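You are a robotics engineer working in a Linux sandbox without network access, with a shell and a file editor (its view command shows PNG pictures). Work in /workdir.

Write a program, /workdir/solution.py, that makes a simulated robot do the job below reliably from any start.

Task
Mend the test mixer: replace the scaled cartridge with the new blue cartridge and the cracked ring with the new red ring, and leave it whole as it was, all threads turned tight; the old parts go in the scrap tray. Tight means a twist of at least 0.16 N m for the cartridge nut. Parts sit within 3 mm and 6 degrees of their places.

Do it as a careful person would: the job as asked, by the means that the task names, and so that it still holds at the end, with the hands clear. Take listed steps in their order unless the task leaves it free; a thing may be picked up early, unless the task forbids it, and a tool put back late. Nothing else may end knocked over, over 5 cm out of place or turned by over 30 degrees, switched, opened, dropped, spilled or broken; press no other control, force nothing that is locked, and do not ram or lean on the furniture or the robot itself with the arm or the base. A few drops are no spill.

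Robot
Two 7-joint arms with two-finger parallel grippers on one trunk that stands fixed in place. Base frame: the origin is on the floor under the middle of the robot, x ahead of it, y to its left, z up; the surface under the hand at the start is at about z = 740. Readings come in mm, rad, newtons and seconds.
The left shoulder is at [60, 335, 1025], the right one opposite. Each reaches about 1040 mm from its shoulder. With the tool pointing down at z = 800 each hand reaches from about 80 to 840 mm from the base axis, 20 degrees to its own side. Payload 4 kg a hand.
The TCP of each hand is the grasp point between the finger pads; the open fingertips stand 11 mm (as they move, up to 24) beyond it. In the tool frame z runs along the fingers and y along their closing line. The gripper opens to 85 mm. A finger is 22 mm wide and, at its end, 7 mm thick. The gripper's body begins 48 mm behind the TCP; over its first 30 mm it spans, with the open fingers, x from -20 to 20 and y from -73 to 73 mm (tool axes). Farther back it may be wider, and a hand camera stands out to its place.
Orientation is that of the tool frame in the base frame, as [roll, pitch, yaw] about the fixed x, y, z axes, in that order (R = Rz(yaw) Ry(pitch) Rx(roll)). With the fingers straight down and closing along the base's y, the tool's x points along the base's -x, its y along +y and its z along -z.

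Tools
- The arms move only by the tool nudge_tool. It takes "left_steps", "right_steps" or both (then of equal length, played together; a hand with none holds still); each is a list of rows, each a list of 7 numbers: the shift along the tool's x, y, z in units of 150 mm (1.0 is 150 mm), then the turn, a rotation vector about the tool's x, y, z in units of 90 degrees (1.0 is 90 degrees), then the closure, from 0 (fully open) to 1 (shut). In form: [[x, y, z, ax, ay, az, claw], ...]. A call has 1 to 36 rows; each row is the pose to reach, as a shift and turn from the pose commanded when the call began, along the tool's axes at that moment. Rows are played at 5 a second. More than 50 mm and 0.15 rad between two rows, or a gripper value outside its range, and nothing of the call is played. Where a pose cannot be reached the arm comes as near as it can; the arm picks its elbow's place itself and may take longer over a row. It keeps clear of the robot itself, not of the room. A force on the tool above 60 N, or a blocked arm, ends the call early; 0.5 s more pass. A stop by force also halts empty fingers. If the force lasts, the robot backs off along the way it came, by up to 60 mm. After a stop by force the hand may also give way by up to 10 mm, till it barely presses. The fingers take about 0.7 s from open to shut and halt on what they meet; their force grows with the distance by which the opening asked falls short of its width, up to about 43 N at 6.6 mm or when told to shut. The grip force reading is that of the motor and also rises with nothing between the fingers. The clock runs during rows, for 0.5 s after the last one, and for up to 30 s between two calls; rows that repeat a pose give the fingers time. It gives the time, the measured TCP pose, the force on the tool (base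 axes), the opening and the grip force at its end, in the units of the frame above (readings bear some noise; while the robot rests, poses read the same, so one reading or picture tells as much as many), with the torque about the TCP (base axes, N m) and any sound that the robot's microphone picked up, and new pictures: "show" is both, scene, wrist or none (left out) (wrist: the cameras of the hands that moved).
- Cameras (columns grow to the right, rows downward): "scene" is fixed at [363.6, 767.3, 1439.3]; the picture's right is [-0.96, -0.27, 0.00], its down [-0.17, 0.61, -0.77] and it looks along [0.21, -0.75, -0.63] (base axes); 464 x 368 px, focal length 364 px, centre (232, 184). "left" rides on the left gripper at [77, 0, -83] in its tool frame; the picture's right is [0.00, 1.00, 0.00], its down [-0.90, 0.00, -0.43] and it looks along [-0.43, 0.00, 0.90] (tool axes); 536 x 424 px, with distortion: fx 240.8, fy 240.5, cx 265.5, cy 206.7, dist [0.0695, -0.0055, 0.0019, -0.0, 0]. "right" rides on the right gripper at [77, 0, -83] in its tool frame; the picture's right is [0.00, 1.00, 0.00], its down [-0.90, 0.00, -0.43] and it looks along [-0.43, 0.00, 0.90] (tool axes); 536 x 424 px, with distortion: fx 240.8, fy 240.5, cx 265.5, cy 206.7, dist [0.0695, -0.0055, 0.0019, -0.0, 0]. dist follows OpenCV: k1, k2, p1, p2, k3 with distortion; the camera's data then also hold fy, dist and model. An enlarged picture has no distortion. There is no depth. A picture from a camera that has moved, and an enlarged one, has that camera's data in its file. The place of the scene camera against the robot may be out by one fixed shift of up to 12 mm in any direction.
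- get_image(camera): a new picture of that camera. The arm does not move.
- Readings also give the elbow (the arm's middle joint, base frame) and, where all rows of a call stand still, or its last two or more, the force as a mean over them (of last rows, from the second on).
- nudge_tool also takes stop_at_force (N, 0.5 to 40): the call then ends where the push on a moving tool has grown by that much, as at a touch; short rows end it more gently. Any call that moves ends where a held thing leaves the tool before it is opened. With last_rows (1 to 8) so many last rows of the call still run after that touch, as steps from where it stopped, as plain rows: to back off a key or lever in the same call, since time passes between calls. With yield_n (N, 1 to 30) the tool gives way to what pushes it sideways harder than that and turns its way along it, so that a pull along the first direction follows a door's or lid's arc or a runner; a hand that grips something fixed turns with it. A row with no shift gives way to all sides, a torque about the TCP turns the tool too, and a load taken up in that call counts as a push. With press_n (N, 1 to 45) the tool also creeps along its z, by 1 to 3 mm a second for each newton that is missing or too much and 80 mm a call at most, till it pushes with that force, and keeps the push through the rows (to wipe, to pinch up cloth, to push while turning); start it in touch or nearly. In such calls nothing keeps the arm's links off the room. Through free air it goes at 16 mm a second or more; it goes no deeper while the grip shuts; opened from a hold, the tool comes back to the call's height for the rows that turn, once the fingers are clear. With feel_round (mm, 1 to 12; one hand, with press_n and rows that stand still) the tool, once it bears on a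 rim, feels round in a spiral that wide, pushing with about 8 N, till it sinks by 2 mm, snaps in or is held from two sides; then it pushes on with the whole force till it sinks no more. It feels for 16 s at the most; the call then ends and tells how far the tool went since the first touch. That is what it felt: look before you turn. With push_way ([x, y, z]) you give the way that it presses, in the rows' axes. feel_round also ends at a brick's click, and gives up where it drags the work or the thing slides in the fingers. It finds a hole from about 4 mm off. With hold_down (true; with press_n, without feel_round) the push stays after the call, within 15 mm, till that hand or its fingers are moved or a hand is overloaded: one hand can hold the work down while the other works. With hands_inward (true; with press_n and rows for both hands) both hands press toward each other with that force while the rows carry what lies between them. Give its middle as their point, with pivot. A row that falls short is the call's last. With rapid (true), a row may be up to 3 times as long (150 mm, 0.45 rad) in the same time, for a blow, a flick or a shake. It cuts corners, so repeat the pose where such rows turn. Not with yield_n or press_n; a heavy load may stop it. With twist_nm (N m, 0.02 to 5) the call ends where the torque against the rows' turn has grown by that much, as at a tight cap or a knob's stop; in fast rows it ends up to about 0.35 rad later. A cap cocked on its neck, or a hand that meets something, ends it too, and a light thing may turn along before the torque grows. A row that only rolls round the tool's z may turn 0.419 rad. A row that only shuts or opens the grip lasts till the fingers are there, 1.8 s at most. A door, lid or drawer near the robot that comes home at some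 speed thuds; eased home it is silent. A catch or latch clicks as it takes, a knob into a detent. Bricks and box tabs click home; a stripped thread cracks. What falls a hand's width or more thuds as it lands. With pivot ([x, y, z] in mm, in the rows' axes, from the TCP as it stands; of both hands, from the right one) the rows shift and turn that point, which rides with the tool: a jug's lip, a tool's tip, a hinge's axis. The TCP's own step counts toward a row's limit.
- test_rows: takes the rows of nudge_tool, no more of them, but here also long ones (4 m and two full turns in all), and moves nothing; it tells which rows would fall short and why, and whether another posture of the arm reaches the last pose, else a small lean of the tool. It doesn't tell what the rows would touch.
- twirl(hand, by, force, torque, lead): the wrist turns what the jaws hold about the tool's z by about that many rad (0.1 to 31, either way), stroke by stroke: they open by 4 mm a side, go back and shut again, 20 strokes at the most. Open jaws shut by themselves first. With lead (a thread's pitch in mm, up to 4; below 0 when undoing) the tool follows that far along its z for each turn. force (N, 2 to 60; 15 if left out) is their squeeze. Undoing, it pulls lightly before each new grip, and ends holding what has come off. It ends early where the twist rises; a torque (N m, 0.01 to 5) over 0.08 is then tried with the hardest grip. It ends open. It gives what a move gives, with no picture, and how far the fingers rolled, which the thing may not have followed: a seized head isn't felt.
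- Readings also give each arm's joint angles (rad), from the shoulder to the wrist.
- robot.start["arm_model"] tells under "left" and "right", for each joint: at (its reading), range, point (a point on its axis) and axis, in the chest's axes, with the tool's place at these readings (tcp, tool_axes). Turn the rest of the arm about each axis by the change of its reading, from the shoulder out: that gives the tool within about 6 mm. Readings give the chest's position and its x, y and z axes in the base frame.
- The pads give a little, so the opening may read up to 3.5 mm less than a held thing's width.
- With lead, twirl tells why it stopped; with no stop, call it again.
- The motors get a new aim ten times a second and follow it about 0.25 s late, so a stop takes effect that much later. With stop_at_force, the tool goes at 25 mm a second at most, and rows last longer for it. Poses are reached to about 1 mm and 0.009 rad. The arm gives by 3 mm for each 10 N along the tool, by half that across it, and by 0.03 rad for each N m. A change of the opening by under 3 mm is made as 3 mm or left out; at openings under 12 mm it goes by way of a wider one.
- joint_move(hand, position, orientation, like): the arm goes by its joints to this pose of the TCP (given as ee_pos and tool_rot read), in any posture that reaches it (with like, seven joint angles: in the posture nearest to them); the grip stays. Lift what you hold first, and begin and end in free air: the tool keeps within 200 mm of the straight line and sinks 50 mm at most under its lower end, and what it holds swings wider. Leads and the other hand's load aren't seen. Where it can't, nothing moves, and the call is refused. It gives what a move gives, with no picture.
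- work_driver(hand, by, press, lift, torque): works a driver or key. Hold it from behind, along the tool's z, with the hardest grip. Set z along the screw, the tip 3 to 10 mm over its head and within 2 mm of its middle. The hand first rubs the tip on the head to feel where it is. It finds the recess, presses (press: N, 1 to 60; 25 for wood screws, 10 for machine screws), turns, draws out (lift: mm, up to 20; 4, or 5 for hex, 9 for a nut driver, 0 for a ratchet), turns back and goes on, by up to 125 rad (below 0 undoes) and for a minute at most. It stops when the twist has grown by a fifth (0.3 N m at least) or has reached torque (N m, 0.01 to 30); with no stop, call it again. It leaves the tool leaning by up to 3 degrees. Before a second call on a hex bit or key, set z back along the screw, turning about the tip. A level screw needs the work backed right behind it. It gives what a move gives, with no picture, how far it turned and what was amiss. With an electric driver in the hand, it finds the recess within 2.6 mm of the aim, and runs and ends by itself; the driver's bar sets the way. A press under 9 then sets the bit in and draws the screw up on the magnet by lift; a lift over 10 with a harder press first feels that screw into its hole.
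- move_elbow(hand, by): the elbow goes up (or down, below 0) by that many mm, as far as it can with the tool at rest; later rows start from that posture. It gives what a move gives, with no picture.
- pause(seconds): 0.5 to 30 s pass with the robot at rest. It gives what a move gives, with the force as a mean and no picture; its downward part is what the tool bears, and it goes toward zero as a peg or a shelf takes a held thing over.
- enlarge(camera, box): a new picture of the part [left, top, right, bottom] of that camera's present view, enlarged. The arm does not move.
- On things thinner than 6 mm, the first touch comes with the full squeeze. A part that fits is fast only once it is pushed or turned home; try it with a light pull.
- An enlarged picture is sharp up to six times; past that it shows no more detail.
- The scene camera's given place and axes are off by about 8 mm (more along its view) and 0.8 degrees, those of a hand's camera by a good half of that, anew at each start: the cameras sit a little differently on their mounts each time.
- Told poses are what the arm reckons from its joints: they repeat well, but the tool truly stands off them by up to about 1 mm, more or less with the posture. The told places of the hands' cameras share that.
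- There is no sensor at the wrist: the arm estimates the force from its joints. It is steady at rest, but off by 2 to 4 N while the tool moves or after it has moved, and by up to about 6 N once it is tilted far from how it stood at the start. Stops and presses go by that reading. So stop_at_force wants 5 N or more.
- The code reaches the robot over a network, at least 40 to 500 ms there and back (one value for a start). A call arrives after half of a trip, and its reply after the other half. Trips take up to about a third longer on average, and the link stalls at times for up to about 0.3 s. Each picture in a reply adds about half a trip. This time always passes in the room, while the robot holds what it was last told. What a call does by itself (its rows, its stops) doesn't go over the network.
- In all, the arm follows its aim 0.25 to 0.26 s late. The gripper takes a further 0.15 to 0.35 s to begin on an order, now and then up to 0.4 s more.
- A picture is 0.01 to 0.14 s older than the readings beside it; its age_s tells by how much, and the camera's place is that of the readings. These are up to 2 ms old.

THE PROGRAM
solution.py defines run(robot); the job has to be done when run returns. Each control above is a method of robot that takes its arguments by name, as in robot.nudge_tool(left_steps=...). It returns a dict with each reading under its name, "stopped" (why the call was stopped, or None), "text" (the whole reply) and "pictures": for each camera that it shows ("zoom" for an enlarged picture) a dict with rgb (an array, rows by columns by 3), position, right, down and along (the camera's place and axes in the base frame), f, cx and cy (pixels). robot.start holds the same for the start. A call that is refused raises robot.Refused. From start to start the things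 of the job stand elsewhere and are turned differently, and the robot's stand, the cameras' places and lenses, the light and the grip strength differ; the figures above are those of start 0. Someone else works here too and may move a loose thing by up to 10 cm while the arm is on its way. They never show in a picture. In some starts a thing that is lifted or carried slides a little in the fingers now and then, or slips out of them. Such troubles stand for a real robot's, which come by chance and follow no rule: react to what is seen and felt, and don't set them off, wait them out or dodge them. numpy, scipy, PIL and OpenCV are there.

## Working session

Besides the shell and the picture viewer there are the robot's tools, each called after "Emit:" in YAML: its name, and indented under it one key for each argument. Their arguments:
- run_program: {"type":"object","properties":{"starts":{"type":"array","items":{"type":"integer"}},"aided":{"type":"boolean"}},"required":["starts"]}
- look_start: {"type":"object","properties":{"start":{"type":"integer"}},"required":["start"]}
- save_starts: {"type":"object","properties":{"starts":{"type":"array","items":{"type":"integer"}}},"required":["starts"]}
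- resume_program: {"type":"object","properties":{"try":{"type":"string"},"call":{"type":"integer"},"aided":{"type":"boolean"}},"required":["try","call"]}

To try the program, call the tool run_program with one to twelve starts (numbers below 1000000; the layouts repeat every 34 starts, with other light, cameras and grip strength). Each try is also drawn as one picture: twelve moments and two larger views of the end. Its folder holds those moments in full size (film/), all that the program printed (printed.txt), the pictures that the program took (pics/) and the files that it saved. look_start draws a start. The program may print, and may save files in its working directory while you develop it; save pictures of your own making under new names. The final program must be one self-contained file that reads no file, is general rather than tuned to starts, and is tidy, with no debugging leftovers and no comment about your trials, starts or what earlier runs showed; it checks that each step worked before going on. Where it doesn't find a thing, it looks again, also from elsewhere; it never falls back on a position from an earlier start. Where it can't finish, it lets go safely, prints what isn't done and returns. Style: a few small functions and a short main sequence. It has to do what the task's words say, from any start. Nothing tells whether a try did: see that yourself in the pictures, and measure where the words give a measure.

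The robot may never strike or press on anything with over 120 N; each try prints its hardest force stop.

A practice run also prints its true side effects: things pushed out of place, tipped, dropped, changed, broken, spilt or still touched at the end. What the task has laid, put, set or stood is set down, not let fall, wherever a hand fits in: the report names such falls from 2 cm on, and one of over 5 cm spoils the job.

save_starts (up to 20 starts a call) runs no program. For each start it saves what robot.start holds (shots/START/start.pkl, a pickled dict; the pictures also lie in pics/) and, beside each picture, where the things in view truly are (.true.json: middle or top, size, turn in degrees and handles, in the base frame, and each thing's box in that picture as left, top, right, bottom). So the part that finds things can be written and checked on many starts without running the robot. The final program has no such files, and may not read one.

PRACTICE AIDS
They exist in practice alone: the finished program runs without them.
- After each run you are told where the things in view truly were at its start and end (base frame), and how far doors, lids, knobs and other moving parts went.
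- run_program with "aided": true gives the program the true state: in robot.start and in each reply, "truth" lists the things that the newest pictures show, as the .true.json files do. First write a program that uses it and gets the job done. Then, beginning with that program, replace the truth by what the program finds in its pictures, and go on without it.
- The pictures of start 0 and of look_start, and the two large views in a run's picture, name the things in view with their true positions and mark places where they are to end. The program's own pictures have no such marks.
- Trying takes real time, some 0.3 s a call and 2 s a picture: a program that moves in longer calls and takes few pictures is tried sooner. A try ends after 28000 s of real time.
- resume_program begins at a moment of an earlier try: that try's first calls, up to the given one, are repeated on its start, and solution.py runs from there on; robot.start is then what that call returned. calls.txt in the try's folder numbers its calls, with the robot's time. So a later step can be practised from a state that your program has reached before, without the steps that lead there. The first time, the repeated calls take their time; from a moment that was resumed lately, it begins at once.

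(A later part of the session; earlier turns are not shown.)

```bash
cd /workdir && cat dev/p5_job.py; cat dev/x6.py; cat dev/x5.py; cat /tmp/ed.py; ls dev dev/old runs | head -150
```

```text
# ---------------------------------------------------------------- finding things

EXPECTED, LIKELY, SURE = 0.42, 0.48, 0.6  # scores: enough where a thing should be, enough elsewhere, beyond doubt
VANTAGES = [(400, -200), (690, -200), (690, 200), (400, 200), (760, 0), (560, -450), (560, 450), (520, 0), (780, -380)]


def look_at(hand, thing, pose, margin=14):
    return hand.look(place(pose, UP * thing.height / 2), np.hypot(thing.radius, thing.height / 2) + margin)


def sight(hand, thing, guess, spread=STANDING, axes=np.eye(3)):
    """A close look at a thing: its pose near a guess, or None."""
    score, pose = recognise(look_at(hand, thing, guess), thing, [guess], spread, axes)
    return pose if score > EXPECTED else None


def lever_pose(dots):
    R = yawed(heading(dots[1] - dots[0]) - np.pi / 2)
    return Pose(dots.mean(0) - R @ Lever.DOTS.mean(0), R)


def vantage(bench, spot):
    """Bring a hand's camera over a spot of the table; a hand that holds something does so itself."""
    hand = min(bench.hands, key=lambda h: (h.part is None, np.linalg.norm(h.shoulder[:2] - spot)))
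    way = spot - hand.shoulder[:2]
    position = np.r_[spot + 30 * way / np.linalg.norm(way), 1060]
    bench.travel(hand, hand.posed(position, np.zeros(3), hand.favoured_roll - 0.3))
    if not hand.part and hand.opening < FULL_WIDTH:
        hand.set_opening(FULL_WIDTH)
    return hand


def find_lever(bench):
    """The rough pose of the lever on the mixer."""
    top = TABLE + Body.SHOULDER + bench.lever.seat + bench.lever.height
    for hand, x in itertools.product(bench.hands * 2, (560, 480)):
        bench.travel(hand, hand.posed([x, -120 * hand.sign, 1130], np.zeros(3), 0.4))
        for y in (0, -200 * hand.sign):
            for dots in hand.look(np.array([x + 80, y, top]), 150).dot_pairs(top):
                if sight(hand, bench.lever, lever_pose(dots), (3, 3, 10, 0.01, 0.01, 0.1)):
                    return lever_pose(dots)
    raise Trouble("the mixer is not to be seen")


def calibrate(bench, hand):
    """Work out the error of a camera's mount from views of the lever's dots all round; returns the dots."""
    dots, sightings = place(bench.lever.pose, Lever.DOTS), []
    across = np.cross(dots[0] - hand.shoulder, UP)
    for lean, roll, offset in [(0.15, 0.5, (0, 0, 75)), (0.3, 1.7, (30, 45, 110)), (0.15, 3.2, (20, -20, 75)),
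                               (0.8, 3.0, (10, 30, 130)), (0.75, 1.6, (20, 0, 135)), (0.7, 0.5, (40, 0, 110))]:
        R = hand.posed(dots[0], lean * across / np.linalg.norm(across), roll).R
        bench.travel(hand, Pose(dots.mean(0) - R @ offset, R))
        view = hand.look(dots.mean(0), 45)
        pairs = [pair for pair in view.dot_pairs(dots[0, 2]) if np.linalg.norm(pair - dots) < 55]
        sightings += [(view, view.project(pair)) for pair in pairs[:1]]
    if len(sightings) < 5:
        raise Trouble(f"the {hand.side} camera does not see the lever's dots")

    def misses(x):
        result = [x[:6] / [7, 7, 14, 0.007, 0.007, 0.007]]  # a small error is likelier than a large one
        for view, pixels in sightings:
            d = place(invert(corrected(view.told, x[:6])), x[6:].reshape(2, 3))
            result.append((d[:, :2] - (pixels - view.centre) / view.f * d[:, 2:]).ravel())
        return np.concatenate(result)

    solved = least_squares(misses, np.r_[np.zeros(6), dots.ravel()], x_scale="jac", loss="soft_l1", f_scale=0.5)
    if np.median(np.abs(solved.fun)) > 0.5:
        raise Trouble(f"the views of the {hand.side} camera do not agree")
    hand.error = solved.x[:6]
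    return solved.x[6:].reshape(2, 3)


def pick_out(bench, hand, view, thing):
    """Look closer wherever a view shows something like a thing; returns the best score and pose."""
    spots, size = bench.floors(), 2 * round(thing.radius / CELL) + 1
    mask = view.mask(thing.colour) * (1 - view.mask("green"))
    for solid in bench.solids(without=[thing]):
        cv2.fillConvexPoly(mask, cv2.convexHull(view.project(solid).astype(np.int32)), 0)
    coloured = cv2.blur(view.sample(mask, spots + thing.middle), (size, size)) > 0.35
    possible = (coloured & (distance_to(~view.shows(spots + thing.middle)) > min(thing.radius, 25))
                & (bench.ground < TABLE + 20) & (distance_to(bench.bare) < 110) & (spots[..., 0] < 920))
    places = likely_poses(view, thing, spots[possible])
    if thing.pose and thing is not bench.tray and apart(thing.pose, bench.body.pose) < 150:
        places.append(bench.lodgings(thing))
    matches = [(0.0, None)]
    for guesses in places:
        close = look_at(hand, thing, guesses[0], 25)
        if thing is bench.lever:
            pairs = close.dot_pairs(place(guesses[0], thing.middle)[2] + thing.height / 2)
            guesses = [lever_pose(dots) for dots in pairs] or [guess for guess in guesses if slant(guess) > 1]
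        score, pose = recognise(close, thing, guesses, (3, 3, 1.5, 0.005, 0.005, 0.12))
        if pose and bench.sunk(thing, pose) < 10:
            matches.append((score, pose))
    return max(matches, key=lambda option: option[0])


def search(bench, thing):
    """Look for a thing from above, first where it was last, then from all over the table."""
    last, best = (thing.pose or bench.body.pose).p[:2], (LIKELY, None)
    for spot in [last] + sorted(np.array(VANTAGES, float), key=lambda spot: np.linalg.norm(spot - last)):
        hand = vantage(bench, np.clip(spot, [330, -600], [790, 600]))
        best = max(best, pick_out(bench, hand, hand.look(), thing), key=lambda option: option[0])
        if best[0] > SURE:
            break
    if not best[1]:
        raise Trouble(f"the {thing.name} is not to be seen")
    bench.note(thing, best[1])


def survey(bench):
    """Find the mixer, set the cameras right, map the table, and find the tray and the new parts."""
    bench.set_mixer(find_lever(bench))
    bench.set_mixer(lever_pose(np.mean([calibrate(bench, hand) for hand in bench.hands], 0)))
    wanted = [bench.tray, bench.new_cartridge, bench.new_ring]
    for spot in np.array(VANTAGES[3::-1], float):
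        hand = vantage(bench, spot)
        view = hand.look()
        bench.chart(view)
        for thing in list(wanted):
            score, pose = pick_out(bench, hand, view, thing)
            if score > SURE:
                bench.note(thing, pose)
                wanted.remove(thing)
    for thing in wanted:
        search(bench, thing)


# ---------------------------------------------------------------- handling parts

def reach_for(bench, part, goals, hands):
    """Bring the open fingers round a part, wherever it turns out to be; returns the plan that they follow."""
    for _ in range(4):
        plan = bench.plan(part, goals, hands)
        if not plan:
            raise Trouble(f"no hand can take the {part.name} where it has to go")
        hand, expected = plan.hand, part.pose
        hand.opening = min(part.span(plan.grip) + PLAY, FULL_WIDTH)
        bench.travel(hand, lifted(plan.start, max(part.height + 25, 70) - part.tips))
        seen = sight(hand, part, expected)
        if not seen:
            part.lost = True
            search(bench, part)
            continue
        bench.note(part, seen)
        if gap(part.pose, expected)[0] > 6 or seen.R[:, 2] @ expected.R[:, 2] < np.cos(0.08):
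            continue
        tool = Pose(plan.start.p + place(part.pose, part.middle) - place(expected, part.middle), plan.start.R)
        hand.settle(lifted(tool, min(part.height - part.tips + 6, 40)))
        if not hand.feel(tool) or gap(hand.pose, tool)[0] < 3:
            return plan
    raise Trouble(f"the fingers do not get round the {part.name}")


def unscrew(hand, nut, axis):
    """Undo the gripped nut, stroke by stroke, till a light pull brings it up."""
    start, turned = np.r_[axis[:2], hand.aim.p[2]], 0.0
    while turned < 2 * THREAD:
        turned -= hand.roll_to(2.8 * hand.sign)
        before = hand.pose.p[2]
        if turned > THREAD and not hand.feel(lifted(hand.aim, 16), 12) and hand.pose.p[2] > before + 8:
            return
        hand.set_opening(2 * nut.radius + 9)
        hand.glide(Pose(start + UP * min(PITCH * turned / (2 * np.pi), 5), hand.aim.R))
        hand.roll_to(-2.8 * hand.sign)
        hand.set_opening(0)
    raise Trouble("the cartridge nut does not come off")


def take(bench, part, goals, hands=None):
    """Grip a part so that it can go to one of some poses, and lift it free; returns the hand."""
    hand, planned, _, _ = reach_for(bench, part, goals, hands)
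    hand.set_opening(0)
    if not -3.5 < hand.width - part.span(planned) < 1.3:
        raise Trouble(f"the fingers missed the {part.name}, or caught more")
    grip = min(part.turns(compose(invert(hand.pose), part.pose), 360), key=lambda option: gap(option, planned)[1])
    centre = UP * part.height / 2  # which the pads bring between them, as they square the part up
    squared = turn(np.cross(grip.R[:, 2], planned.R[:, 2])) @ grip.R
    free = hand.aim.p[2] + bench.rise(part, part.pose)
    if bench.on_thread(part, part.pose):
        unscrew(hand, part, bench.body.pose.p)
    hand.part, hand.grip = part, Pose(place(grip, centre) * [1, 0, 1] - squared @ centre, squared)
    hand.glide(lifted(hand.aim, free - hand.aim.p[2]), 8)
    return hand


def bring_over(bench, hand, goals, height):
    """Carry the held part to a height over one of some poses, and see how it sits in the fingers.

    Returns that pose, and whether the part showed; hand.grip is brought up to date.
    """
    (cost, goal), = bench.stances(hand, hand.part, [hand.grip], goals, slack=6)
    if cost == np.inf:
        raise Trouble(f"the {hand.part.name} can't be brought to its place in this grip")
    bench.travel(hand, lifted(tool_for(goal, hand.grip), height))
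    pinch = place(hand.grip, hand.part.middle)
    for swing in (0, 0.3, -0.3, 0.6, -0.6):
        R = turn([0, swing, 0])
        swung = compose(Pose(pinch - R @ pinch, R), hand.grip)
        seen = sight(hand, hand.part, compose(hand.pose, swung), HELD, hand.pose.R)
        if seen:
            hand.grip = compose(invert(hand.pose), seen)
            break
    return goal, bool(seen)


def let_go(bench, hand, part, expected):
    """Open the fingers, draw them up and see that a part is about where it should be; returns its pose as seen."""
    hand.part, part.pose, part.lost = None, expected, True
    hand.set_opening(part.span(hand.grip) + 14)
    hand.glide(lifted(hand.aim, part.height - part.tips + 26), 15)
    seen = sight(hand, part, expected)
    if not seen:
        raise Trouble(f"the {part.name} is not where it was set")
    bench.note(part, seen)
    return seen


def swing_down(hand, pose):
    """Lower the lever, which stands on its handle's tip, letting its hub turn between the pads; returns its pose."""
    tip, pinch = place(pose, Lever.TIP), place(hand.grip, hand.part.middle)
    start, tilt = hand.aim.R, hand.angles(hand.aim)[0]
    for share in np.linspace(0.18, 0.72, 4):
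        swing, R = turn(-share * slant(pose) * pose.R[:, 1]), turn(-share * tilt) @ start
        hub = tip + swing @ (place(pose, hand.part.middle) - tip)
        hand.glide(Pose(hub - R @ pinch, R), 10)
    return hand.part.resting(np.r_[hub[:2], TABLE], yawed(heading(pose.R[:, 0])))


def set_down(bench, hand, goal, leeway=5):
    """Lower the held part till it rests at a pose, give or take a leeway in height, and let go."""
    tool = tool_for(goal, hand.grip)
    for _ in range(3):
        if not hand.feel(lifted(tool, -8)) or hand.pose.p[2] < tool.p[2] + leeway:
            on_tip = hand.part is bench.lever and 0.5 < slant(goal) < 2
            return let_go(bench, hand, hand.part, swing_down(hand, goal) if on_tip else goal)
    bench.bare[np.linalg.norm(bench.grid - goal.p, axis=-1) < 50] = False
    raise Trouble(f"something is in the way under the {hand.part.name}")


def put_down(bench, hand, goals):
    goal, showed = bring_over(bench, hand, goals, 72)
    set_down(bench, hand, goal, 5 if showed else 18)


def move_to_table(bench, part):
    """Set a part on the bare table, as near to upright as one grip can bring it; tells whether a hand got at it."""
    for tilt in part.TILTS if slant(part.pose) > 0.5 else [0.0]:
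        goals = [pose for hand in bench.hands for pose in bench.free_poses(hand, part, tilt)]
        if bench.plan(part, goals):
            put_down(bench, take(bench, part, goals), goals)
            return True
    return False


def push_out(bench, part):
    """Push a part that no hand can take toward open table, and find it again."""
    cost, hand, start, stop = min([(np.inf, None, None, None), *bench.pushes(part)], key=lambda option: option[0])
    if cost < np.inf:
        hand.set_opening(0)
        bench.travel(hand, lifted(start, 40))
        part.lost = True
        if not hand.feel(start):
            hand.feel(stop, 10)
            hand.glide(start, 15)
    search(bench, part)


def lay_aside(bench, part):
    """Stand a part upright on the bare table; a loose one that is in the hands' way goes first."""
    for _ in range(5):
        near = [other for other in bench.placed(without=[part, bench.body, bench.tray])
                if apart(other.pose, part.pose) < 120 and not bench.on_mixer(other.pose) and not bench.in_tray(other)]
        if move_to_table(bench, part):
            if slant(part.pose) < 0.1:
                return
        elif not any(move_to_table(bench, other) for other in near):
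            push_out(bench, part)
    raise Trouble(f"the {part.name} can't be stood on the table")


def take_off(bench, part):
    if bench.on_mixer(part.pose) or slant(part.pose) > 0.1:
        lay_aside(bench, part)


def tray_poses(bench, part):
    """The poses for an old part in the tray, away from the other one."""
    spots = [Pose(place(bench.tray.pose, [x, 0, bench.tray.floor[0, 2]]), np.eye(3)) for x in (-25, 25)]
    other = bench.old_ring if part is bench.old_cartridge else bench.old_cartridge
    if bench.in_tray(other):
        spots = [max(spots, key=lambda spot: apart(spot, other.pose))]
    return [pose for spot in spots for pose in part.turns(spot)]


def scrap(bench, part):
    """Stand an old part in the tray."""
    tray = bench.tray
    if slant(part.pose) > 0.1 or not bench.plan(part, tray_poses(bench, part)):
        lay_aside(bench, part)
    hand = take(bench, part, tray_poses(bench, part))
    for _ in range(3):
        goal, _ = bring_over(bench, hand, tray_poses(bench, part), 60)
        before, contents = tray.pose, [old for old in (bench.old_ring, bench.old_cartridge) if bench.in_tray(old)]
        seen = sight(hand, tray, before)
        if seen and apart(seen, before) < 8:
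            return set_down(bench, hand, goal)
        search(bench, tray)
        for old in contents:
            old.pose = compose(tray.pose, compose(invert(before), old.pose))
    raise Trouble("the scrap tray does not stay in one place")


def push_home(hand, tool):
    """Lower the held part into its fit, feeling for it where it bears on a rim, and push it home."""
    part, hand.heard = hand.part, ""
    entry = part.mouth - part.seat
    if hand.feel(lifted(tool, entry + 3)) and hand.pose.p[2] > tool.p[2] + entry + 6:
        raise Trouble(f"the {part.name} meets something over the mixer")
    hand.settle(lifted(tool, entry + 3))
    hand.feel(lifted(tool, -3), 8)
    if hand.pose.p[2] > tool.p[2] + entry - 3:
        hand.press(max(part.push, 10), feel_round=4)
    if part.push:
        hand.press(part.push)


def press_on_top(hand, part):
    """Press a part that lies on its seat home with the fingertips."""
    hand.set_opening(26)
    tool = Pose(place(part.pose, UP * part.height) - fingertip(26) * hand.aim.R[:, 2], hand.aim.R)
    hand.settle(lifted(tool, 12))
    hand.feel(lifted(tool, -5))
    hand.press(38)
    hand.play([lifted(hand.aim, 30)])


def tighten(hand, seat):
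    """Turn the held nut, which lies on its thread, till a fresh try turns it no further."""
    nut, hand.part = hand.part, None
    nut.pose = compose(hand.pose, hand.grip)
    hand.set_opening(2 * nut.radius + 8)
    level = nut.pose.p[2] + nut.tips + fingertip(2 * nut.radius)
    hand.settle(hand.posed(np.r_[seat.p[:2], level], np.zeros(3), hand.angles(hand.pose)[1]))
    rolls = []
    for _ in range(5):
        rolls.append(hand.twirl(by=28.0, force=25, lead=PITCH, torque=TIGHT))
        if "torque asked" in hand.stopped and rolls[-1] < 0.6:
            break
    if "torque asked" not in hand.stopped or sum(rolls) < 12:
        raise Trouble("the cartridge nut does not screw down tight")


def fit(bench, part, below):
    """Fit a part to the mixer, on top of another, and see that it sits right."""
    take_off(bench, part)
    if not bench.plan(part, part.turns(bench.seat_of(part))):
        lay_aside(bench, part)
    plan = bench.plan(part, part.turns(bench.seat_of(part)))
    if not plan:
        raise Trouble(f"no hand can take the {part.name} to the mixer")
    hand, height = plan.hand, part.clear - part.seat
    hand.opening = FULL_WIDTH
    bench.travel(hand, lifted(plan.end, height + 25 - part.tips))
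    score, base = match(look_at(hand, below, bench.seat_of(below)), below, bench.seat_of(below), FITTED)
    if score < EXPECTED or gap(base, bench.seat_of(below))[0] > 5:
        raise Trouble(f"the {below.name} does not show where it should be")
    take(bench, part, part.turns(bench.seat_of(part)), [hand])
    seats = part.turns(Pose(base.p + UP * (part.seat - below.seat), bench.body.pose.R))
    seat, showed = bring_over(bench, hand, seats, height)
    if not showed:
        raise Trouble(f"the {part.name} does not sit in the fingers as it should")
    hand.settle(lifted(tool_for(seat, hand.grip), height))
    push_home(hand, tool_for(seat, hand.grip))
    if part is bench.nut:
        tighten(hand, seat)
    shift, angle = gap(let_go(bench, hand, part, seat), seat)
    if shift > 3 or slant(part.pose) > 0.07 or (part is bench.lever and angle > 0.08):
        raise Trouble(f"the {part.name} does not sit right")
    if part in (bench.shroud, bench.lever) and "snap" not in hand.heard:
        press_on_top(hand, part)
        if "snap" not in hand.heard:
            raise Trouble(f"the {part.name} does not snap home")


def check_tray(bench):
    """See that both old parts are still in the tray."""
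    for thing in (bench.tray, bench.old_ring, bench.old_cartridge):
        search(bench, thing)
        if thing is not bench.tray and not bench.in_tray(thing):
            scrap(bench, thing)


# ---------------------------------------------------------------- the job

def empty_hands(bench):
    """Let go of a part that sits in its fit, set any other on the table, and open a hand that is shut."""
    for hand in bench.hands:
        part = hand.part
        pose = part and compose(hand.pose, hand.grip)
        if part and bench.on_mixer(pose) and pose.p[2] < bench.body.pose.p[2] + part.mouth:
            let_go(bench, hand, part, pose)
        elif part:
            hand.glide(lifted(hand.aim, bench.rise(part, pose)), 8)
            put_down(bench, hand, [goal for tilt in part.TILTS for goal in bench.free_poses(hand, part, tilt)])
        elif hand.opening == 0:
            hand.set_opening(hand.width + 12)


def start_step(bench, step, *things):
    """Begin a step with empty hands, and with its things found."""
    empty_hands(bench)
    for thing in things:
        if thing.lost:
            search(bench, thing)
    step(bench, *things)


def withdraw(bench, hand):
    """Leave a hand open and clear; what it still holds is first lowered till it rests."""
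    if hand.part:
        hand.feel(lifted(hand.aim, TABLE - hand.aim.p[2]))
        hand.part = None
    hand.set_opening(max(hand.width + 14, hand.opening))
    hand.glide(lifted(hand.aim, max(0, 1020 - hand.pose.p[2])))


def attempt(robot, bench, action, *arguments):
    """Do something, starting over with the hands turned otherwise where it goes wrong; tells whether it got done."""
    for roll in ROLLS:
        for hand in bench.hands:
            hand.favoured_roll = roll
        try:
            action(bench, *arguments)
            return True
        except (Trouble, robot.Refused) as trouble:
            print(f"Trouble: {trouble}.")
    return False


def run(robot):
    bench = Bench(robot)
    steps = [("find everything", survey),
             ("take the lever off", take_off, bench.lever),
             ("take the shroud off", take_off, bench.shroud),
             ("put the cracked ring in the tray", scrap, bench.old_ring),
             ("take the nut off", take_off, bench.nut),
             ("put the scaled cartridge in the tray", scrap, bench.old_cartridge),
             ("fit the blue cartridge", fit, bench.new_cartridge, bench.body),
             ("screw the nut tight", fit, bench.nut, bench.new_cartridge),
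             ("fit the red ring", fit, bench.new_ring, bench.nut),
             ("fit the shroud", fit, bench.shroud, ringed_nut()),
             ("fit the lever", fit, bench.lever, bench.shroud),
             ("see that the old parts are in the tray", check_tray)]
    while steps and attempt(robot, bench, start_step, *steps[0][1:]):
        steps.pop(0)
    attempt(robot, bench, empty_hands)
    for hand in bench.hands:
        attempt(robot, bench, withdraw, hand)
    print("Not done: " + "; ".join(step[0] for step in steps) if steps else "The mixer is mended.")


def _run(robot):
    """push parts into dead zones, then recover them"""
    bench = Bench(robot)
    rng = np.random.default_rng(int(abs(robot.start["left_ee_pos"][0]) * 10) + SEED)
    attempt(robot, bench, survey)
    for part in [bench.lever, bench.shroud, [bench.new_cartridge, bench.new_ring][int(rng.random() < 0.3)]]:
        side = rng.choice([-1, 1])
        put, target = [((104, 80), (104, 0)), ((104, 80), (104, 10)), ((42, 62), (50, 15)), ((-48, 50), (-56, 0))][rng.integers(4)]
        if part is bench.new_ring and put[0] == 104: put = (92, 70); target = (92, 0)
        lie = part is not bench.lever and part is not bench.new_ring and put[0] == 104 and rng.random() < 0.6
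        at = lambda xy: place(bench.body.pose, [xy[0], side * xy[1], 0])
        def lay(bench):
            global LEANS
            spot = at(put); spot[2] = bench.floors()[tuple(cells(spot))][2]
            if bench.on_mixer(part.pose) and lie: lay_aside(bench, part)
            H = bench.heights([part], 810)
            goals = [q for a in rng.permutation(12) * np.pi / 6 for q in part.turns(part.resting(spot, tipped(a, np.pi / 2 * lie)), 2 if lie else 1)]
            goals = [q for q in goals if depth_in(H, place(q, np.vstack(part.solids))) < 1]
            keep = LEANS
            if lie: LEANS = (0.75, -0.75, 0.9, -0.9)
            try: hand = take(bench, part, goals)
            finally: LEANS = keep
            put_down(bench, hand, goals)
            m = place(part.pose, part.middle)
            def miss(o):
                d = o[3].p - o[2].p
                return np.linalg.norm((m + d * (1 - 8 / np.linalg.norm(d)) - at(target))[:2]) + (o[0] == np.inf) * 1e3
            o = min(bench.pushes(part), key=miss)
            bench.pushes = lambda part: [o]
            try: push_out(bench, part)
            finally: del bench.pushes
        try:
            start_step(bench, lay)
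        except (Trouble, ValueError, IndexError) as t: print("setup:", t)
        rel = lambda: np.round(place(invert(bench.body.pose), LOG["truth"][NAMES.get(part.name, part.name)]["centre"]))
        a = rel(); log("RECOVER", part.name)
        n0 = open("log.txt").read().count("push_out")
        ok = attempt(robot, bench, start_step, lay_aside, part)
        print("OK" if ok else "FAILED", part.name, "lying" * bool(lie), a, "pushes", open("log.txt").read().count("push_out") - n0, "->", rel())
SEED = 0


SLIP = {"n": None, "rng": None, "done": set(), "step": None}
_play, _bring, _start = Hand.play, bring_over, start_step
def start_step(bench, step, *things):
    SLIP["step"] = (step.__name__, things and things[0].name, things and things[0].pose is not None and len(SLIP.setdefault("seq", [])))
    SLIP["step"] = (len(things), things and things[0].name)
    return _start(bench, step, *things)
def bring_over(bench, hand, goals, height):
    if SLIP["rng"] is None: SLIP["rng"] = np.random.default_rng(int(abs(hand.robot.start["left_ee_pos"][0]) * 10) + SEED)
    if SLIP["step"] not in SLIP["done"]:
        SLIP["done"].add(SLIP["step"])
        if SLIP["rng"].random() < (0.15 if "ring" in hand.part.name else 0.4): SLIP["n"] = int(SLIP["rng"].integers(0, 13))
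    try: return _bring(bench, hand, goals, height)
    finally: SLIP["n"] = None
def play(self, poses, **o):
    n = SLIP["n"]
    if n is not None and self.part and not o:
        if len(poses) > n:
            steps = [compose(invert(self.aim), pose) for pose in poses[:n + 4]]
            w = self.width + 8
            rows = [[*(s.p / 150).tolist(), *(Rotation.from_matrix(s.R).as_rotvec() / (np.pi / 2)).tolist(), 1.0 if k < n else 1 - w / 85] for k, s in enumerate(steps)]
            self.read(self.robot.nudge_tool(**{f"{self.side}_steps": rows + rows[-1:]})); self.opening = w
            SLIP["n"] = None; log("TOSSED", self.part.name); print("  toss", self.part.name, n)
            self.lose()
        SLIP["n"] -= len(poses)
    return _play(self, poses, **o)
Hand.play = play
SEED = 1
def sub(path, old, new, count=1):
    s=open(path).read()
    assert s.count(old)>=1, (path, old)
    open(path,'w').write(s.replace(old,new,count))
P1,P2,P3,P4,P5=[f'/workdir/dev/{n}.py' for n in ('p1_parts','p2_see','p3_hand','p4_bench','p5_job')]
dev:
build.sh
dims.py
dims2.py
e1.py
e2.py
harness.py
lib.py
mont.py
old
p1_parts.py
p2_see.py
p3_hand.py
p4_bench.py
p5_job.py
vw.py
x1.py
x2.py
x3.py
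x4.py
x5.py
x6.py

dev/old:
final_028.py
harness.py
p1_parts.py
p2_see.py
p3_hand.py
p4_bench.py
p5_job.py
v18
v20
v22
v27
v28

runs:
002_start1
004_start0
005_start0
006_start0
007_start0
008_start0
009_start0
010_start0
011_start13
011_start2
011_start21
011_start3
011_start30
011_start8
012_start0
013_start0
014_start0
015_start0
015_start1
015_start2
015_start8
016_start0
016_start1
016_start2
016_start3
017_start10
017_start11
017_start12
017_start4
017_start5
017_start6
017_start7
017_start9
018_start13
018_start14
018_start15
018_start16
018_start17
018_start18
018_start20
018_start21
018_start29
018_start30
018_start4
018_start8
019_start10
019_start11
019_start17
019_start18
019_start4
019_start5
019_start6
019_start9
020_start1
020_start10
020_start19
020_start2
020_start22
020_start23
020_start24
020_start25
020_start26
020_start3
020_start6
020_start7
021_start12
021_start16
021_start17
021_start18
021_start27
021_start28
021_start29
021_start30
021_start31
021_start32
021_start33
021_start8
022_start34
022_start35
022_start36
022_start37
022_start38
022_start39
022_start40
022_start41
022_start43
022_start44
022_start45
022_start51
023_start2
023_start35
023_start5
023_start9
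024_start2
024_start35
024_start5
024_start9
025_start11
025_start13
025_start14
025_start20
025_start35
025_start5
026_start11
026_start15
026_start20
026_start21
026_start35
026_start4
027_start0
027_start1
027_start10
```

```bash
cd /workdir && cat dev/harness.py dev/vw.py; ls runs | tail -40; ls runs/030_start20; grep -n "search\|pick_out\|push_out\|RECOVER" runs/030_start20/log.txt | head -100
```

```text
# ================================================================ dev harness
import pickle, time, traceback, sys
np.set_printoptions(suppress=True, precision=2, linewidth=220)
LOG = {"f": None, "truth": {}, "clock": 0.0, "n": 0, "views": [], "calls": 0}
NAMES = {"lever": "mixer lever", "shroud": "tap shroud"}

def log(*a):
    print(f"[{LOG['calls']:3d} {LOG['clock']:6.1f}]", *a, file=LOG["f"], flush=True)

def true_foot(name):
    t = LOG["truth"].get(NAMES.get(name, name))
    if not t: return None
    c = np.array(t["centre"], float)
    if name == "lever":
        a = np.radians(t["yaw"] - 90); c[:2] -= 34.5 * np.array([np.cos(a), np.sin(a)])
    return np.r_[c[:2], t["foot_top_z"][0], t["tilt"], t["yaw"]]

class Proxy:
    def __init__(s, robot):
        s._r, s.start, s.Refused = robot, robot.start, robot.Refused
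        s._note(robot.start)
    def _note(s, r):
        for t in r.get("truth") or []:
            if "centre" in t: LOG["truth"][t["name"]] = t
        LOG["clock"] = r.get("clock", LOG["clock"])
    def __getattr__(s, name):
        def call(**kw):
            r = getattr(s._r, name)(**kw); LOG["calls"] += 1
            s._note(r)
            if name != "enlarge":
                side = kw.get("hand") or ("left" if "left_steps" in kw else "right")
                rows = kw.get(side + "_steps")
                opts = {k: v for k, v in kw.items() if not k.endswith("steps") and k not in ("push_way", "hand")}
                g = lambda k: np.array(r[f"{side}_{k}"])
                log("   ", name[:5], side[0], len(rows) if rows else "", opts or "", "p", g("ee_pos"), "F", g("wrist_force"), "Tz %.2f" % g("ft_torque")[2], "w", g("gripper_width"), "j", np.round(g("joint angles"), 1), ("STOP " + r["stopped"][:100]) if r["stopped"] else "")
                extra = [l for l in r["text"].split("\n") if not any(l.startswith(x) for x in ("left_", "right_", "clock", "chest", "truth", "left joints", "right joints"))]
                if name == "twirl" or "feel_round" in kw or "sound" in r["text"] or "heard" in r["text"]: log("      TEXT", " | ".join(extra)[:300], "KEY" if "heard" in r else "")
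            return r
        return call

def traced(name, before=None):
    f = globals()[name]
    def g(*a, **k):
        log(name, *[getattr(x, "name", getattr(x, "side", "")) for x in a if hasattr(x, "name") or hasattr(x, "side")])
        return f(*a, **k)
    globals()[name] = g
for _n in ("survey", "calibrate", "search", "lay_aside", "scrap", "fit", "take", "bring_over", "set_down", "push_home", "let_go", "tighten", "unscrew", "swing_down", "press_on_top", "pick_out", "check_tray", "push_out"):
    if _n in globals(): traced(_n)

_look = Hand.look
def _look2(self, *a):
    v = _look(self, *a); LOG["n"] += 1; v.n = LOG["n"]; v.side = self.side
    LOG["views"].append(dict(n=v.n, side=self.side, png=cv2.imencode(".png", np.clip(v.rgb / self.gains + .5, 0, 255).astype(np.uint8))[1], gains=self.gains, f=v.f, centre=v.centre,
        told=tuple(v.told), error=self.error.copy(), tool=tuple(v.tool), width=v.width, load=v.load.name if v.load else None, grip=tuple(v.grip) if v.grip else None,
        truth=dict(LOG["truth"]), fits=[], clock=LOG["clock"]))
    return v
Hand.look = _look2

_match, _recognise = match, recognise
def match(view, part, guess, spread, axes=np.eye(3)):
    s, p = _match(view, part, guess, spread, axes)
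    view.scores = getattr(view, "scores", []) + [(s, p, guess, spread)]
    if spread is FITTED:
        t = true_foot("cartridge nut" if "nut" in part.name else part.name)
        log("  base", view.n, part.name, "score %.2f" % s, p.p, *(("ERR", p.p - t[:3]) if t is not None else ()))
        LOG["views"][view.n - 1]["fits"].append(dict(name=part.name, ok=s > 0.42, score=s, pose=tuple(p), guess=tuple(guess), spread=spread, axes=axes, true=t))
    return s, p
def recognise(view, part, guesses, spread=STANDING, axes=np.eye(3)):
    view.scores = []; t0 = time.process_time()
    s, p = _recognise(view, part, guesses, spread, axes)
    if p is None: log("  see", view.n, part.name, "nothing", len(guesses)); return s, p
    _, _, g, sp = [m for m in view.scores if m[1] is p][0]
    t = true_foot(part.name)
    log("  see", view.n, view.side[0], part.name, "ASKEW" if sp is ASKEW else "", "score %.2f" % s, "(" + " ".join("%.2f" % m[0] for m in view.scores) + ")", "p", p.p, "axis", p.R[:, 2], "yaw %.1f" % np.degrees(heading(p.R[:, 0])), "moved", p.p - g.p,
        *(("ERR", (p.p if t[3] < 3 else place(p, UP * part.height / 2)) - (t[:3] if t[3] < 3 else np.array(LOG["truth"][NAMES.get(part.name, part.name)]["centre"])), "true tilt/yaw", t[3:]) if t is not None else ()), "%.1fs" % (time.process_time() - t0))
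    LOG["views"][view.n - 1]["fits"].append(dict(name=part.name, ok=s > 0.42, score=s, pose=tuple(p), guess=tuple(g), spread=spread, axes=axes, true=t))
    return s, p

_plan = Bench.plan
def _plan2(self, part, *a):
    t0 = time.process_time(); p = _plan(self, part, *a)
    if not p: log("  plan", part.name, "NONE"); return p
    log("  plan", part.name, p.hand.side, "lean %.2f" % np.arctan2(-p.grip.R[0, 2], -p.grip.R[2, 2]), "rolls %.2f %.2f" % (p.hand.angles(p.start)[1], p.hand.angles(p.end)[1]), p.start.p, p.end.p, "%.1fs" % (time.process_time() - t0))
    return p
Bench.plan = _plan2
_init = Bench.__init__
def _init2(self, robot):
    _init(self, robot); LOG["bench"] = self
Bench.__init__ = _init2
_tinit = Trouble.__init__
def _tinit2(self, *a):
    _tinit(self, *a); log("TROUBLE", *a)
Trouble.__init__ = _tinit2

_run = run
def run(robot):
    LOG["f"] = open("log.txt", "w"); t0 = time.time()
    try:
        _run(Proxy(robot))
    except Exception:
        traceback.print_exc(file=LOG["f"]); print(traceback.format_exc()[-700:])
    b = LOG["bench"]
    log("END errors", *[np.r_[h.error[:3], np.degrees(h.error[3:])] for h in b.hands], "body", b.body.pose and b.body.pose.p, "real %.0f s" % (time.time() - t0), "pics", LOG["n"])
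    pickle.dump(LOG["views"], open("views.pkl", "wb"))
    h = np.clip((b.heights() - TABLE), 0, 255).astype(np.uint8)
    cv2.imwrite("map.png", np.dstack([h, b.bare * 90 + h // 2, (~b.seen) * 120 + h // 2]).astype(np.uint8)[::-1, ::-1])
import pickle,sys,glob,time,types
exec(''.join(open(f).read() for f in sorted(glob.glob('/workdir/dev/p[1-5]_*.py'))))
from PIL import Image
np.set_printoptions(suppress=True,precision=2,linewidth=220)
def parts():
    return {p.name:p for p in [Body(),Tray(),nut(),ringed_nut(),shroud(),Lever(),cartridge("scaled cartridge","tan"),cartridge("blue cartridge","blue"),ring("cracked ring","brass"),ring("red ring","red")]}
PARTS=parts()
_c={}
def load(run):
    if run not in _c: _c[run]=pickle.load(open(f'/workdir/runs/{run}/views.pkl','rb'))
    return _c[run]
def mk(d,error=None):
    h=types.SimpleNamespace(gains=d['gains'],error=d['error'] if error is None else error,pose=Pose(*d['tool']),width=d['width'],part=PARTS.get(d['load']),grip=Pose(*d['grip']) if d['grip'] else None)
    R=d['told'][1]
    return View(dict(rgb=cv2.imdecode(d['png'],1),f=d['f'],cx=d['centre'][0],cy=d['centre'][1],position=d['told'][0],right=R[:,0],down=R[:,1],along=R[:,2]),h)
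def draw(v,fits,text=''):
    im=np.clip(v.rgb,0,255).astype(np.uint8)
    for name,p,col in fits:
        for u in v.project(place(p,visible_edges(v,PARTS[name],p)[0])): cv2.circle(im,tuple(int(round(x)) for x in u),1,col,-1)
    out=np.zeros((424,536,3),np.uint8); im=im[:424,:536][::-1,::-1]; out[:im.shape[0],:im.shape[1]]=im
    cv2.putText(out,text,(4,16),0,0.55,(255,255,0),2)
    return out
def sheet(ims,cols=4,out='/tmp/a.png',scale=1):
    ims=list(ims)+[np.zeros_like(ims[0])]*(-len(ims)%cols)
    im=np.vstack([np.hstack(ims[i:i+cols]) for i in range(0,len(ims),cols)])
    Image.fromarray(cv2.resize(im,None,fx=scale,fy=scale,interpolation=cv2.INTER_AREA)).save(out)
if __name__=='__main__':
    ims=[]
    for a in sys.argv[1:]:
        if '_' in a: run=a; continue
        d=load(run)[int(a)-1]; v=mk(d)
        ims.append(draw(v,[(f['name'],Pose(*f['pose']),(255,0,255) if f['ok'] else (255,128,0)) for f in d['fits']],f"{run[4:]} {a} "+' '.join('%.2f'%f['score'] for f in d['fits'])))
    sheet(ims,min(4,len(ims)) if len(ims)!=6 else 3)
026_start20
026_start21
026_start35
026_start4
027_start0
027_start1
027_start10
027_start13
027_start14
027_start19
027_start2
027_start3
027_start5
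027_start6
027_start7
027_start9
028_start110
028_start111
028_start112
028_start113
028_start114
028_start115
028_start116
028_start117
028_start118
028_start119
028_start120
028_start121
029_start111
029_start112
029_start113
029_start117
030_start0
030_start11
030_start13
030_start16
030_start17
030_start20
030_start3
030_start9
calls.txt
film
film.png
log.txt
map.png
pics
printed.txt
solution.py
views.pkl
21:[ 31   49.6] pick_out left left scrap tray
25:[ 34   49.6] pick_out left left blue cartridge
26:[ 34   49.6] pick_out left left red ring
29:[ 37   59.7] pick_out left left blue cartridge
55:[ 58  103.2] push_out lever
64:[ 66  129.0] search lever
69:[ 71  141.1] pick_out right right lever
72:[ 73  141.1] RECOVER lever
76:[ 74  149.4] push_out lever
83:[ 80  169.2] search lever
87:[ 84  175.1] pick_out right right lever
136:[120  257.3] push_out shroud
144:[127  278.5] search shroud
148:[131  286.2] pick_out right right shroud
152:[134  286.2] RECOVER shroud
155:[134  286.2] push_out shroud
162:[140  315.1] search shroud
166:[144  321.6] pick_out right right shroud
172:[150  333.9] pick_out right right shroud
178:[156  346.7] pick_out right right shroud
184:[162  354.6] pick_out right right shroud
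190:[168  365.8] pick_out right right shroud
198:[172  365.8] push_out shroud
199:[172  365.8] search shroud
201:[174  376.9] pick_out right right shroud
206:[179  384.7] pick_out right right shroud
209:[182  390.6] pick_out right right shroud
214:[187  401.9] pick_out right right shroud
219:[192  410.7] pick_out right right shroud
224:[197  418.9] pick_out right right shroud
231:[200  418.9] push_out shroud
232:[200  418.9] search shroud
234:[202  431.1] pick_out right right shroud
239:[207  440.5] pick_out right right shroud
242:[210  447.1] pick_out right right shroud
247:[215  458.7] pick_out right right shroud
252:[220  466.5] pick_out right right shroud
257:[225  473.4] pick_out right right shroud
264:[228  473.4] push_out shroud
265:[228  473.4] search shroud
267:[230  482.3] pick_out right right shroud
272:[235  488.9] pick_out right right shroud
276:[239  494.7] pick_out right right shroud
281:[244  503.5] pick_out right right shroud
286:[249  510.9] pick_out right right shroud
291:[254  518.1] pick_out right right shroud
298:[257  518.1] push_out shroud
299:[257  518.1] search shroud
301:[259  527.0] pick_out right right shroud
306:[264  534.4] pick_out right right shroud
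309:[267  540.0] pick_out right right shroud
314:[272  549.4] pick_out right right shroud
319:[277  556.5] pick_out right right shroud
324:[282  564.4] pick_out right right shroud
333:[285  564.4] push_out shroud
334:[285  564.4] search shroud
336:[287  574.9] pick_out right right shroud
341:[292  582.1] pick_out right right shroud
346:[297  589.5] pick_out right right shroud
351:[302  599.0] pick_out right right shroud
358:[305  599.0] push_out shroud
365:[311  623.7] search shroud
369:[315  629.8] pick_out right right shroud
375:[321  640.1] pick_out right right shroud
381:[327  651.5] pick_out right right shroud
389:[331  651.5] push_out shroud
396:[337  676.9] search shroud
400:[341  683.0] pick_out right right shroud
406:[347  693.5] pick_out right right shroud
412:[353  705.5] pick_out right right shroud
420:[357  705.5] push_out shroud
427:[363  731.3] search shroud
431:[367  737.4] pick_out right right shroud
437:[373  747.8] pick_out right right shroud
443:[379  758.7] pick_out right right shroud
449:[385  765.7] pick_out right right shroud
455:[391  774.2] pick_out right right shroud
463:[399  789.5] pick_out left left shroud
468:[404  795.4] pick_out left left shroud
475:[411  808.7] pick_out right right shroud
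481:[417  816.6] pick_out right right shroud
488:[424  828.5] pick_out left left shroud
500:[431  843.1] search shroud
504:[435  849.8] pick_out right right shroud
510:[441  859.3] pick_out right right shroud
516:[447  867.3] pick_out right right shroud
522:[453  878.7] pick_out right right shroud
533:[457  878.7] push_out shroud
541:[464  908.3] search shroud
545:[468  916.8] pick_out right right shroud
551:[474  927.8] pick_out right right shroud
557:[480  939.6] pick_out right right shroud
563:[486  950.0] pick_out right right shroud
569:[492  959.2] pick_out right right shroud
577:[496  959.2] push_out shroud
586:[504  992.5] search shroud
591:[509 1005.0] pick_out right right shroud
597:[515 1015.7] pick_out right right shroud
603:[521 1027.3] pick_out right right shroud
609:[527 1037.2] pick_out right right shroud
```

```bash
cd /workdir && sed -n 144,232p runs/030_start20/log.txt | grep -v "nudge" | cut -c1-260
```

```text
[127  278.5] search shroud
[131  286.2] pick_out right right shroud
[132  286.2]   see 42 r shroud ASKEW score 0.68 (0.75 0.67 0.70 0.63 0.56 0.46) p [582.37 -39.18 758.09] axis [-0.04 -0.02  1.  ] yaw 7.0 moved [ 2.37  0.82 -1.5 ] ERR [ 2.37  2.82 -1.91] true tilt/yaw [0. 3.] 1.2s
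[133  286.2]   see 43 r shroud ASKEW score 0.51 (0.61 0.22 0.49 0.38 0.51 0.24) p [659.9  -71.64 793.03] axis [ 0.01  1.   -0.05] yaw -10.7 moved [16.26  2.08  5.45] ERR [ 79.9  -29.64  33.03] true tilt/yaw [0. 3.] 1.0s
[134  286.2]   see 44 r shroud  score 0.19 (0.00 0.00 0.00 0.00 0.00 0.14 0.22 0.16 0.18 0.09 0.00 0.19 0.00 0.00 0.00 0.00 0.20 0.19) p [627.7    7.15 891.23] axis [ 0.5  -0.46  0.73] yaw -43.0 moved [1.89 0.71 1.64] ERR [ 47.7   49.15 131.23] true tilt/yaw [
[134  286.2] RECOVER shroud
[134  286.2] lay_aside shroud
[134  286.2]   plan shroud NONE
[134  286.2] push_out shroud
[140  315.1] search shroud
[144  321.6] pick_out right right shroud
[145  321.6]   see 46 r shroud  score 0.53 (0.44 0.44 0.53 0.53 0.45 0.35) p [531.23 -40.65 767.95] axis [-0.94  0.35 -0.  ] yaw 60.8 moved [-2.48 -4.3  -0.05] ERR [-0.08  2.57  0.94] true tilt/yaw [90. 69.] 0.9s
[146  321.6]   see 47 r shroud  score 0.53 (0.44 0.45 0.54 0.53 0.30 0.22) p [531.31 -40.6  768.4 ] axis [-0.93  0.36 -0.  ] yaw 54.7 moved [-2.41 -1.75  0.4 ] ERR [0.01 2.65 1.37] true tilt/yaw [90. 69.] 0.9s
[147  321.6]   see 48 r shroud ASKEW score 0.54 (0.45 0.46 0.61 0.52 0.56 0.42) p [553.31 -41.15 785.  ] axis [ 1.   -0.    0.07] yaw 59.6 moved [ 0.36 -1.15 -2.58] ERR [72.25 -7.27 19.73] true tilt/yaw [90. 69.] 1.2s
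[148  321.6]   see 49 r shroud  score 0.25 (0.00 0.00 0.00 0.00 0.00 0.18 0.20 0.16 0.18 0.16 0.26 0.21 0.28 0.25 0.00 0.00 0.24 0.11) p [639.21  11.03 892.68] axis [-0.65 -0.21  0.73] yaw -162.3 moved [ 1.13 11.66  3.1 ] ERR [115.32  39.64 144.7 ] true tilt/y
[150  333.9] pick_out right right shroud
[151  333.9]   see 51 r shroud  score 0.32 (0.40 0.32 0.27 0.25 0.30 0.16) p [521.5   -1.29 766.48] axis [-0.35 -0.94 -0.  ] yaw -5.4 moved [ 5.14 -0.   -1.52] ERR [ 5.32  8.38 -0.53] true tilt/yaw [90. 69.] 1.1s
[152  333.9]   see 52 r shroud  score 0.34 (0.21 0.20 0.28 0.19 0.23 0.34) p [505.57 -38.61 769.17] axis [-0.39 -0.92  0.01] yaw -104.9 moved [-4.2  -2.37  1.17] ERR [-11.48 -28.58   2.4 ] true tilt/yaw [90. 69.] 1.1s
[153  333.9]   see 53 r shroud  score 0.31 (0.28 0.31 0.18 0.14 0.21 0.30) p [668.46  83.51 787.13] axis [ 0.12 -0.99 -0.01] yaw 102.4 moved [-6.54  3.96 -0.45] ERR [164.54  91.69  19.87] true tilt/yaw [90. 69.] 1.1s
[154  333.9]   see 54 r shroud  score 0.15 (0.00 0.00 0.00 0.00 0.21 0.12 0.00 0.11 0.19 0.15 0.00 0.11 0.00 0.00 0.17 0.14 0.18 0.11) p [632.79  -8.63 888.79] axis [0.1  0.67 0.73] yaw 81.2 moved [ 6.98 -0.91 -0.79] ERR [128.43  42.88 140.83] true tilt/yaw [9
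[156  346.7] pick_out right right shroud
[157  346.7]   see 56 r shroud  score 0.22 (0.32 0.18 0.29 0.18 0.24 0.22) p [ 862.71 -222.89  770.07] axis [-0.87  0.49 -0.  ] yaw -3.1 moved [-1.05 -0.61  2.07] ERR [ 333.07 -176.11    2.97] true tilt/yaw [90. 69.] 0.9s
[158  346.7]   see 57 r shroud  score 0.21 (0.25 0.19 0.20 0.20 0.31 0.21) p [900.3   13.11 767.84] axis [-0.07 -1.   -0.01] yaw 109.2 moved [19.15  1.9  -0.16] ERR [391.47  21.17   0.7 ] true tilt/yaw [90. 69.] 1.0s
[159  346.7]   see 58 r shroud  score 0.22 (0.32 0.17 0.13 0.11 0.28 0.22) p [ 816.69 -196.81  768.2 ] axis [ 0.87 -0.5   0.01] yaw -6.9 moved [ 0.46 -1.59  0.2 ] ERR [ 332.22 -175.79    1.36] true tilt/yaw [90. 69.] 1.1s
[160  346.7]   see 59 shroud nothing 9
[162  354.6] pick_out right right shroud
[163  354.6]   see 61 r shroud  score 0.27 (0.32 0.25 0.34 0.27 0.26 0.13) p [673.68 -33.47 785.29] axis [-0.01 -1.   -0.  ] yaw 129.2 moved [ 1.18  4.48 -2.29] ERR [166.35 -25.46  18.16] true tilt/yaw [90. 69.] 1.2s
[164  354.6]   see 62 r shroud  score 0.28 (0.21 0.22 0.22 0.28 0.27 0.23) p [716.8   57.49 787.45] axis [-0.99  0.11  0.  ] yaw -137.6 moved [ 4.75 -5.01 -0.13] ERR [183.96  94.42  20.49] true tilt/yaw [90. 69.] 1.1s
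[165  354.6]   see 63 r shroud  score 0.29 (0.33 0.23 0.22 0.21 0.34 0.29) p [712.39  22.71 787.73] axis [-0.99  0.13 -0.  ] yaw -63.2 moved [ 0.34 -2.29  0.15] ERR [179.62  60.15  20.67] true tilt/yaw [90. 69.] 0.9s
[166  354.6]   see 64 r shroud  score 0.20 (0.00 0.00 0.00 0.00 0.00 0.20 0.19 0.18 0.00 0.14 0.00 0.00 0.00 0.00 0.00 0.00 0.00 0.00) p [628.06   3.76 889.78] axis [-0. -0.  1.] yaw -175.5 moved [-1.84  4.39  0.2 ] ERR [121.02  37.74 148.78] true tilt/yaw [90
[168  365.8] pick_out right right shroud
[169  365.8]   see 66 r shroud ASKEW score 0.61 (0.00 0.55 0.62 0.48 0.72 0.48) p [ 854.95 -453.45  770.16] axis [ 0.32  0.95 -0.08] yaw -140.1 moved [-17.55  -3.9    2.16] ERR [ 356.15 -394.87    0.98] true tilt/yaw [90. 69.] 0.6s
[170  365.8]   see 67 r shroud  score 0.25 (0.33 0.25 0.29 0.24 0.32 0.24) p [498.24 -62.4  765.83] axis [ 0.47  0.88 -0.  ] yaw -115.4 moved [ 3.01  3.86 -2.17] ERR [ 3.37 -5.4  -1.27] true tilt/yaw [90. 69.] 1.1s
[171  365.8]   see 68 r shroud  score 0.28 (0.30 0.21 0.30 0.28 0.33 0.23) p [505.9  -51.61 765.36] axis [0.42 0.91 0.  ] yaw 22.0 moved [-2.74 -2.9  -2.64] ERR [ 9.7   6.03 -1.62] true tilt/yaw [90. 69.] 1.2s
[172  365.8]   see 69 shroud nothing 9
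[172  365.8]   plan shroud NONE
[172  365.8]   plan shroud NONE
[172  365.8]   plan shroud NONE
[172  365.8] push_out shroud
[172  365.8] search shroud
[174  376.9] pick_out right right shroud
[175  376.9]   see 71 r shroud  score 0.12 (0.12 0.11 0.12 0.11 0.11 0.12) p [ 743.46 -693.24  767.4 ] axis [-0.26 -0.97 -0.  ] yaw 143.6 moved [-8.81  3.   -0.6 ] ERR [ 229.8  -684.38    0.37] true tilt/yaw [90. 69.] 1.1s
[176  376.9]   see 72 r shroud  score 0.15 (0.18 0.15 0.19 0.15 0.19 0.12) p [ 894.99 -773.56  767.7 ] axis [-0.85  0.53 -0.  ] yaw -49.0 moved [-1.28  1.22 -0.3 ] ERR [ 365.88 -725.87    0.67] true tilt/yaw [90. 69.] 1.1s
[177  376.9]   see 73 r shroud  score 0.19 (0.21 0.15 0.21 0.19 0.15 0.15) p [ 840.67 -693.46  767.54] axis [-0.02 -1.   -0.  ] yaw 89.8 moved [ 0.67 -0.51 -0.46] ERR [ 333.05 -685.46    0.47] true tilt/yaw [90. 69.] 1.3s
[179  384.7] pick_out right right shroud
[180  384.7]   see 75 r shroud  score 0.48 (0.46 0.40 0.52 0.48 0.44 0.39) p [ 863.72 -395.09  767.57] axis [-0.25 -0.97  0.02] yaw -93.7 moved [-2.64  1.2  -0.43] ERR [ 350.11 -386.23    1.15] true tilt/yaw [90. 69.] 1.4s
[182  390.6] pick_out right right shroud
[183  390.6]   see 77 r shroud  score 0.46 (0.23 0.35 0.46 0.46 0.18 0.09) p [ 865.1  -718.62  767.82] axis [0.68 0.73 0.  ] yaw 46.9 moved [ 2.46 -1.26 -0.18] ERR [ 375.82 -665.6     0.93] true tilt/yaw [90. 69.] 1.1s
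[184  390.6]   see 78 r shroud  score 0.28 (0.29 0.26 0.28 0.28 0.22 0.19) p [ 367.16 -715.57  770.56] axis [ 0.89 -0.46 -0.  ] yaw -179.9 moved [ -4.08 -10.34   2.56] ERR [-116.73 -693.47    3.53] true tilt/yaw [90. 69.] 1.0s
[185  390.6]   see 79 r shroud ASKEW score 0.40 (0.21 0.20 0.46 0.20 0.19 0.13) p [ 879.97 -732.44  763.61] axis [-0.68 -0.73 -0.01] yaw -36.2 moved [-2.39  2.7  -4.39] ERR [ 355.24 -717.45   -3.63] true tilt/yaw [90. 69.] 1.1s
[187  401.9] pick_out right right shroud
[188  401.9]   see 81 r shroud ASKEW score 0.28 (0.35 0.25 0.37 0.27 0.38 0.18) p [669.81 -63.82 816.66] axis [ 0.1   0.26 -0.96] yaw 171.4 moved [-7.69  1.18  5.08] ERR [165.47 -23.16  24.67] true tilt/yaw [90. 69.] 1.1s
[189  401.9]   see 82 r shroud ASKEW score 0.45 (0.41 0.22 0.55 0.23 0.45 0.24) p [624.61 -35.86 783.93] axis [-0.01 -0.97 -0.24] yaw 128.5 moved [-5.39  4.59 -3.65] ERR [117.28 -27.08  10.62] true tilt/yaw [90. 69.] 0.9s
[190  401.9]   see 83 r shroud  score 0.28 (0.36 0.28 0.24 0.28 0.30 0.25) p [663.52  58.95 787.06] axis [ 0.99 -0.12  0.  ] yaw 3.0 moved [ 0.57  1.45 -0.52] ERR [182.32  89.78  20.19] true tilt/yaw [90. 69.] 1.0s
[192  410.7] pick_out right right shroud
[193  410.7]   see 85 r shroud ASKEW score 0.42 (0.25 0.18 0.26 0.22 0.56 0.14) p [874.52 -10.97 754.43] axis [ 0.86 -0.15  0.49] yaw 20.9 moved [ 21.57   4.03 -13.57] ERR [389.9   19.25   0.1 ] true tilt/yaw [90. 69.] 1.0s
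[194  410.7]   see 86 r shroud ASKEW score 0.26 (0.33 0.19 0.29 0.17 0.38 0.22) p [ 869.42 -222.08  798.97] axis [-0.84  0.39 -0.39] yaw -9.8 moved [ 5.66  0.19 30.97] ERR [ 340.67 -178.     21.91] true tilt/yaw [90. 69.] 0.8s
[195  410.7]   see 87 r shroud ASKEW score 0.24 (0.33 0.19 0.12 0.10 0.28 0.16) p [ 857.61 -211.72  806.83] axis [-0.21 -0.11 -0.97] yaw 175.5 moved [15.11 -6.72 14.83] ERR [ 345.28 -180.53   14.54] true tilt/yaw [90. 69.] 1.2s
[197  418.9] pick_out right right shroud
[198  418.9]   see 89 r shroud  score 0.25 (0.33 0.25 0.29 0.23 0.31 0.23) p [498.29 -61.89 765.53] axis [ 0.47  0.88 -0.  ] yaw -150.8 moved [ 3.06  1.87 -2.47] ERR [ 3.59 -4.99 -1.55] true tilt/yaw [90. 69.] 1.6s
[199  418.9]   see 90 r shroud  score 0.29 (0.30 0.29 0.29 0.29 0.29 0.23) p [506.44 -50.63 764.14] axis [0.42 0.91 0.  ] yaw 2.0 moved [-1.29 -4.37 -3.86] ERR [10.37  6.96 -2.85] true tilt/yaw [90. 69.] 1.5s
[200  418.9]   see 91 r shroud ASKEW score 0.62 (0.45 0.56 0.70 0.48 0.70 0.23) p [ 861.92 -455.31  771.48] axis [ 0.31  0.95 -0.08] yaw -112.1 moved [-4.23 -4.09  3.48] ERR [ 363.1  -396.72    2.33] true tilt/yaw [90. 69.] 0.8s
[200  418.9]   plan shroud NONE
[200  418.9]   plan shroud NONE
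[200  418.9]   plan shroud NONE
[200  418.9] push_out shroud
[200  418.9] search shroud
```

```bash
cd /workdir && python3 dev/vw.py 030_start20 43 46 48 66 75 77 82 91
```

```text
(no output)
```

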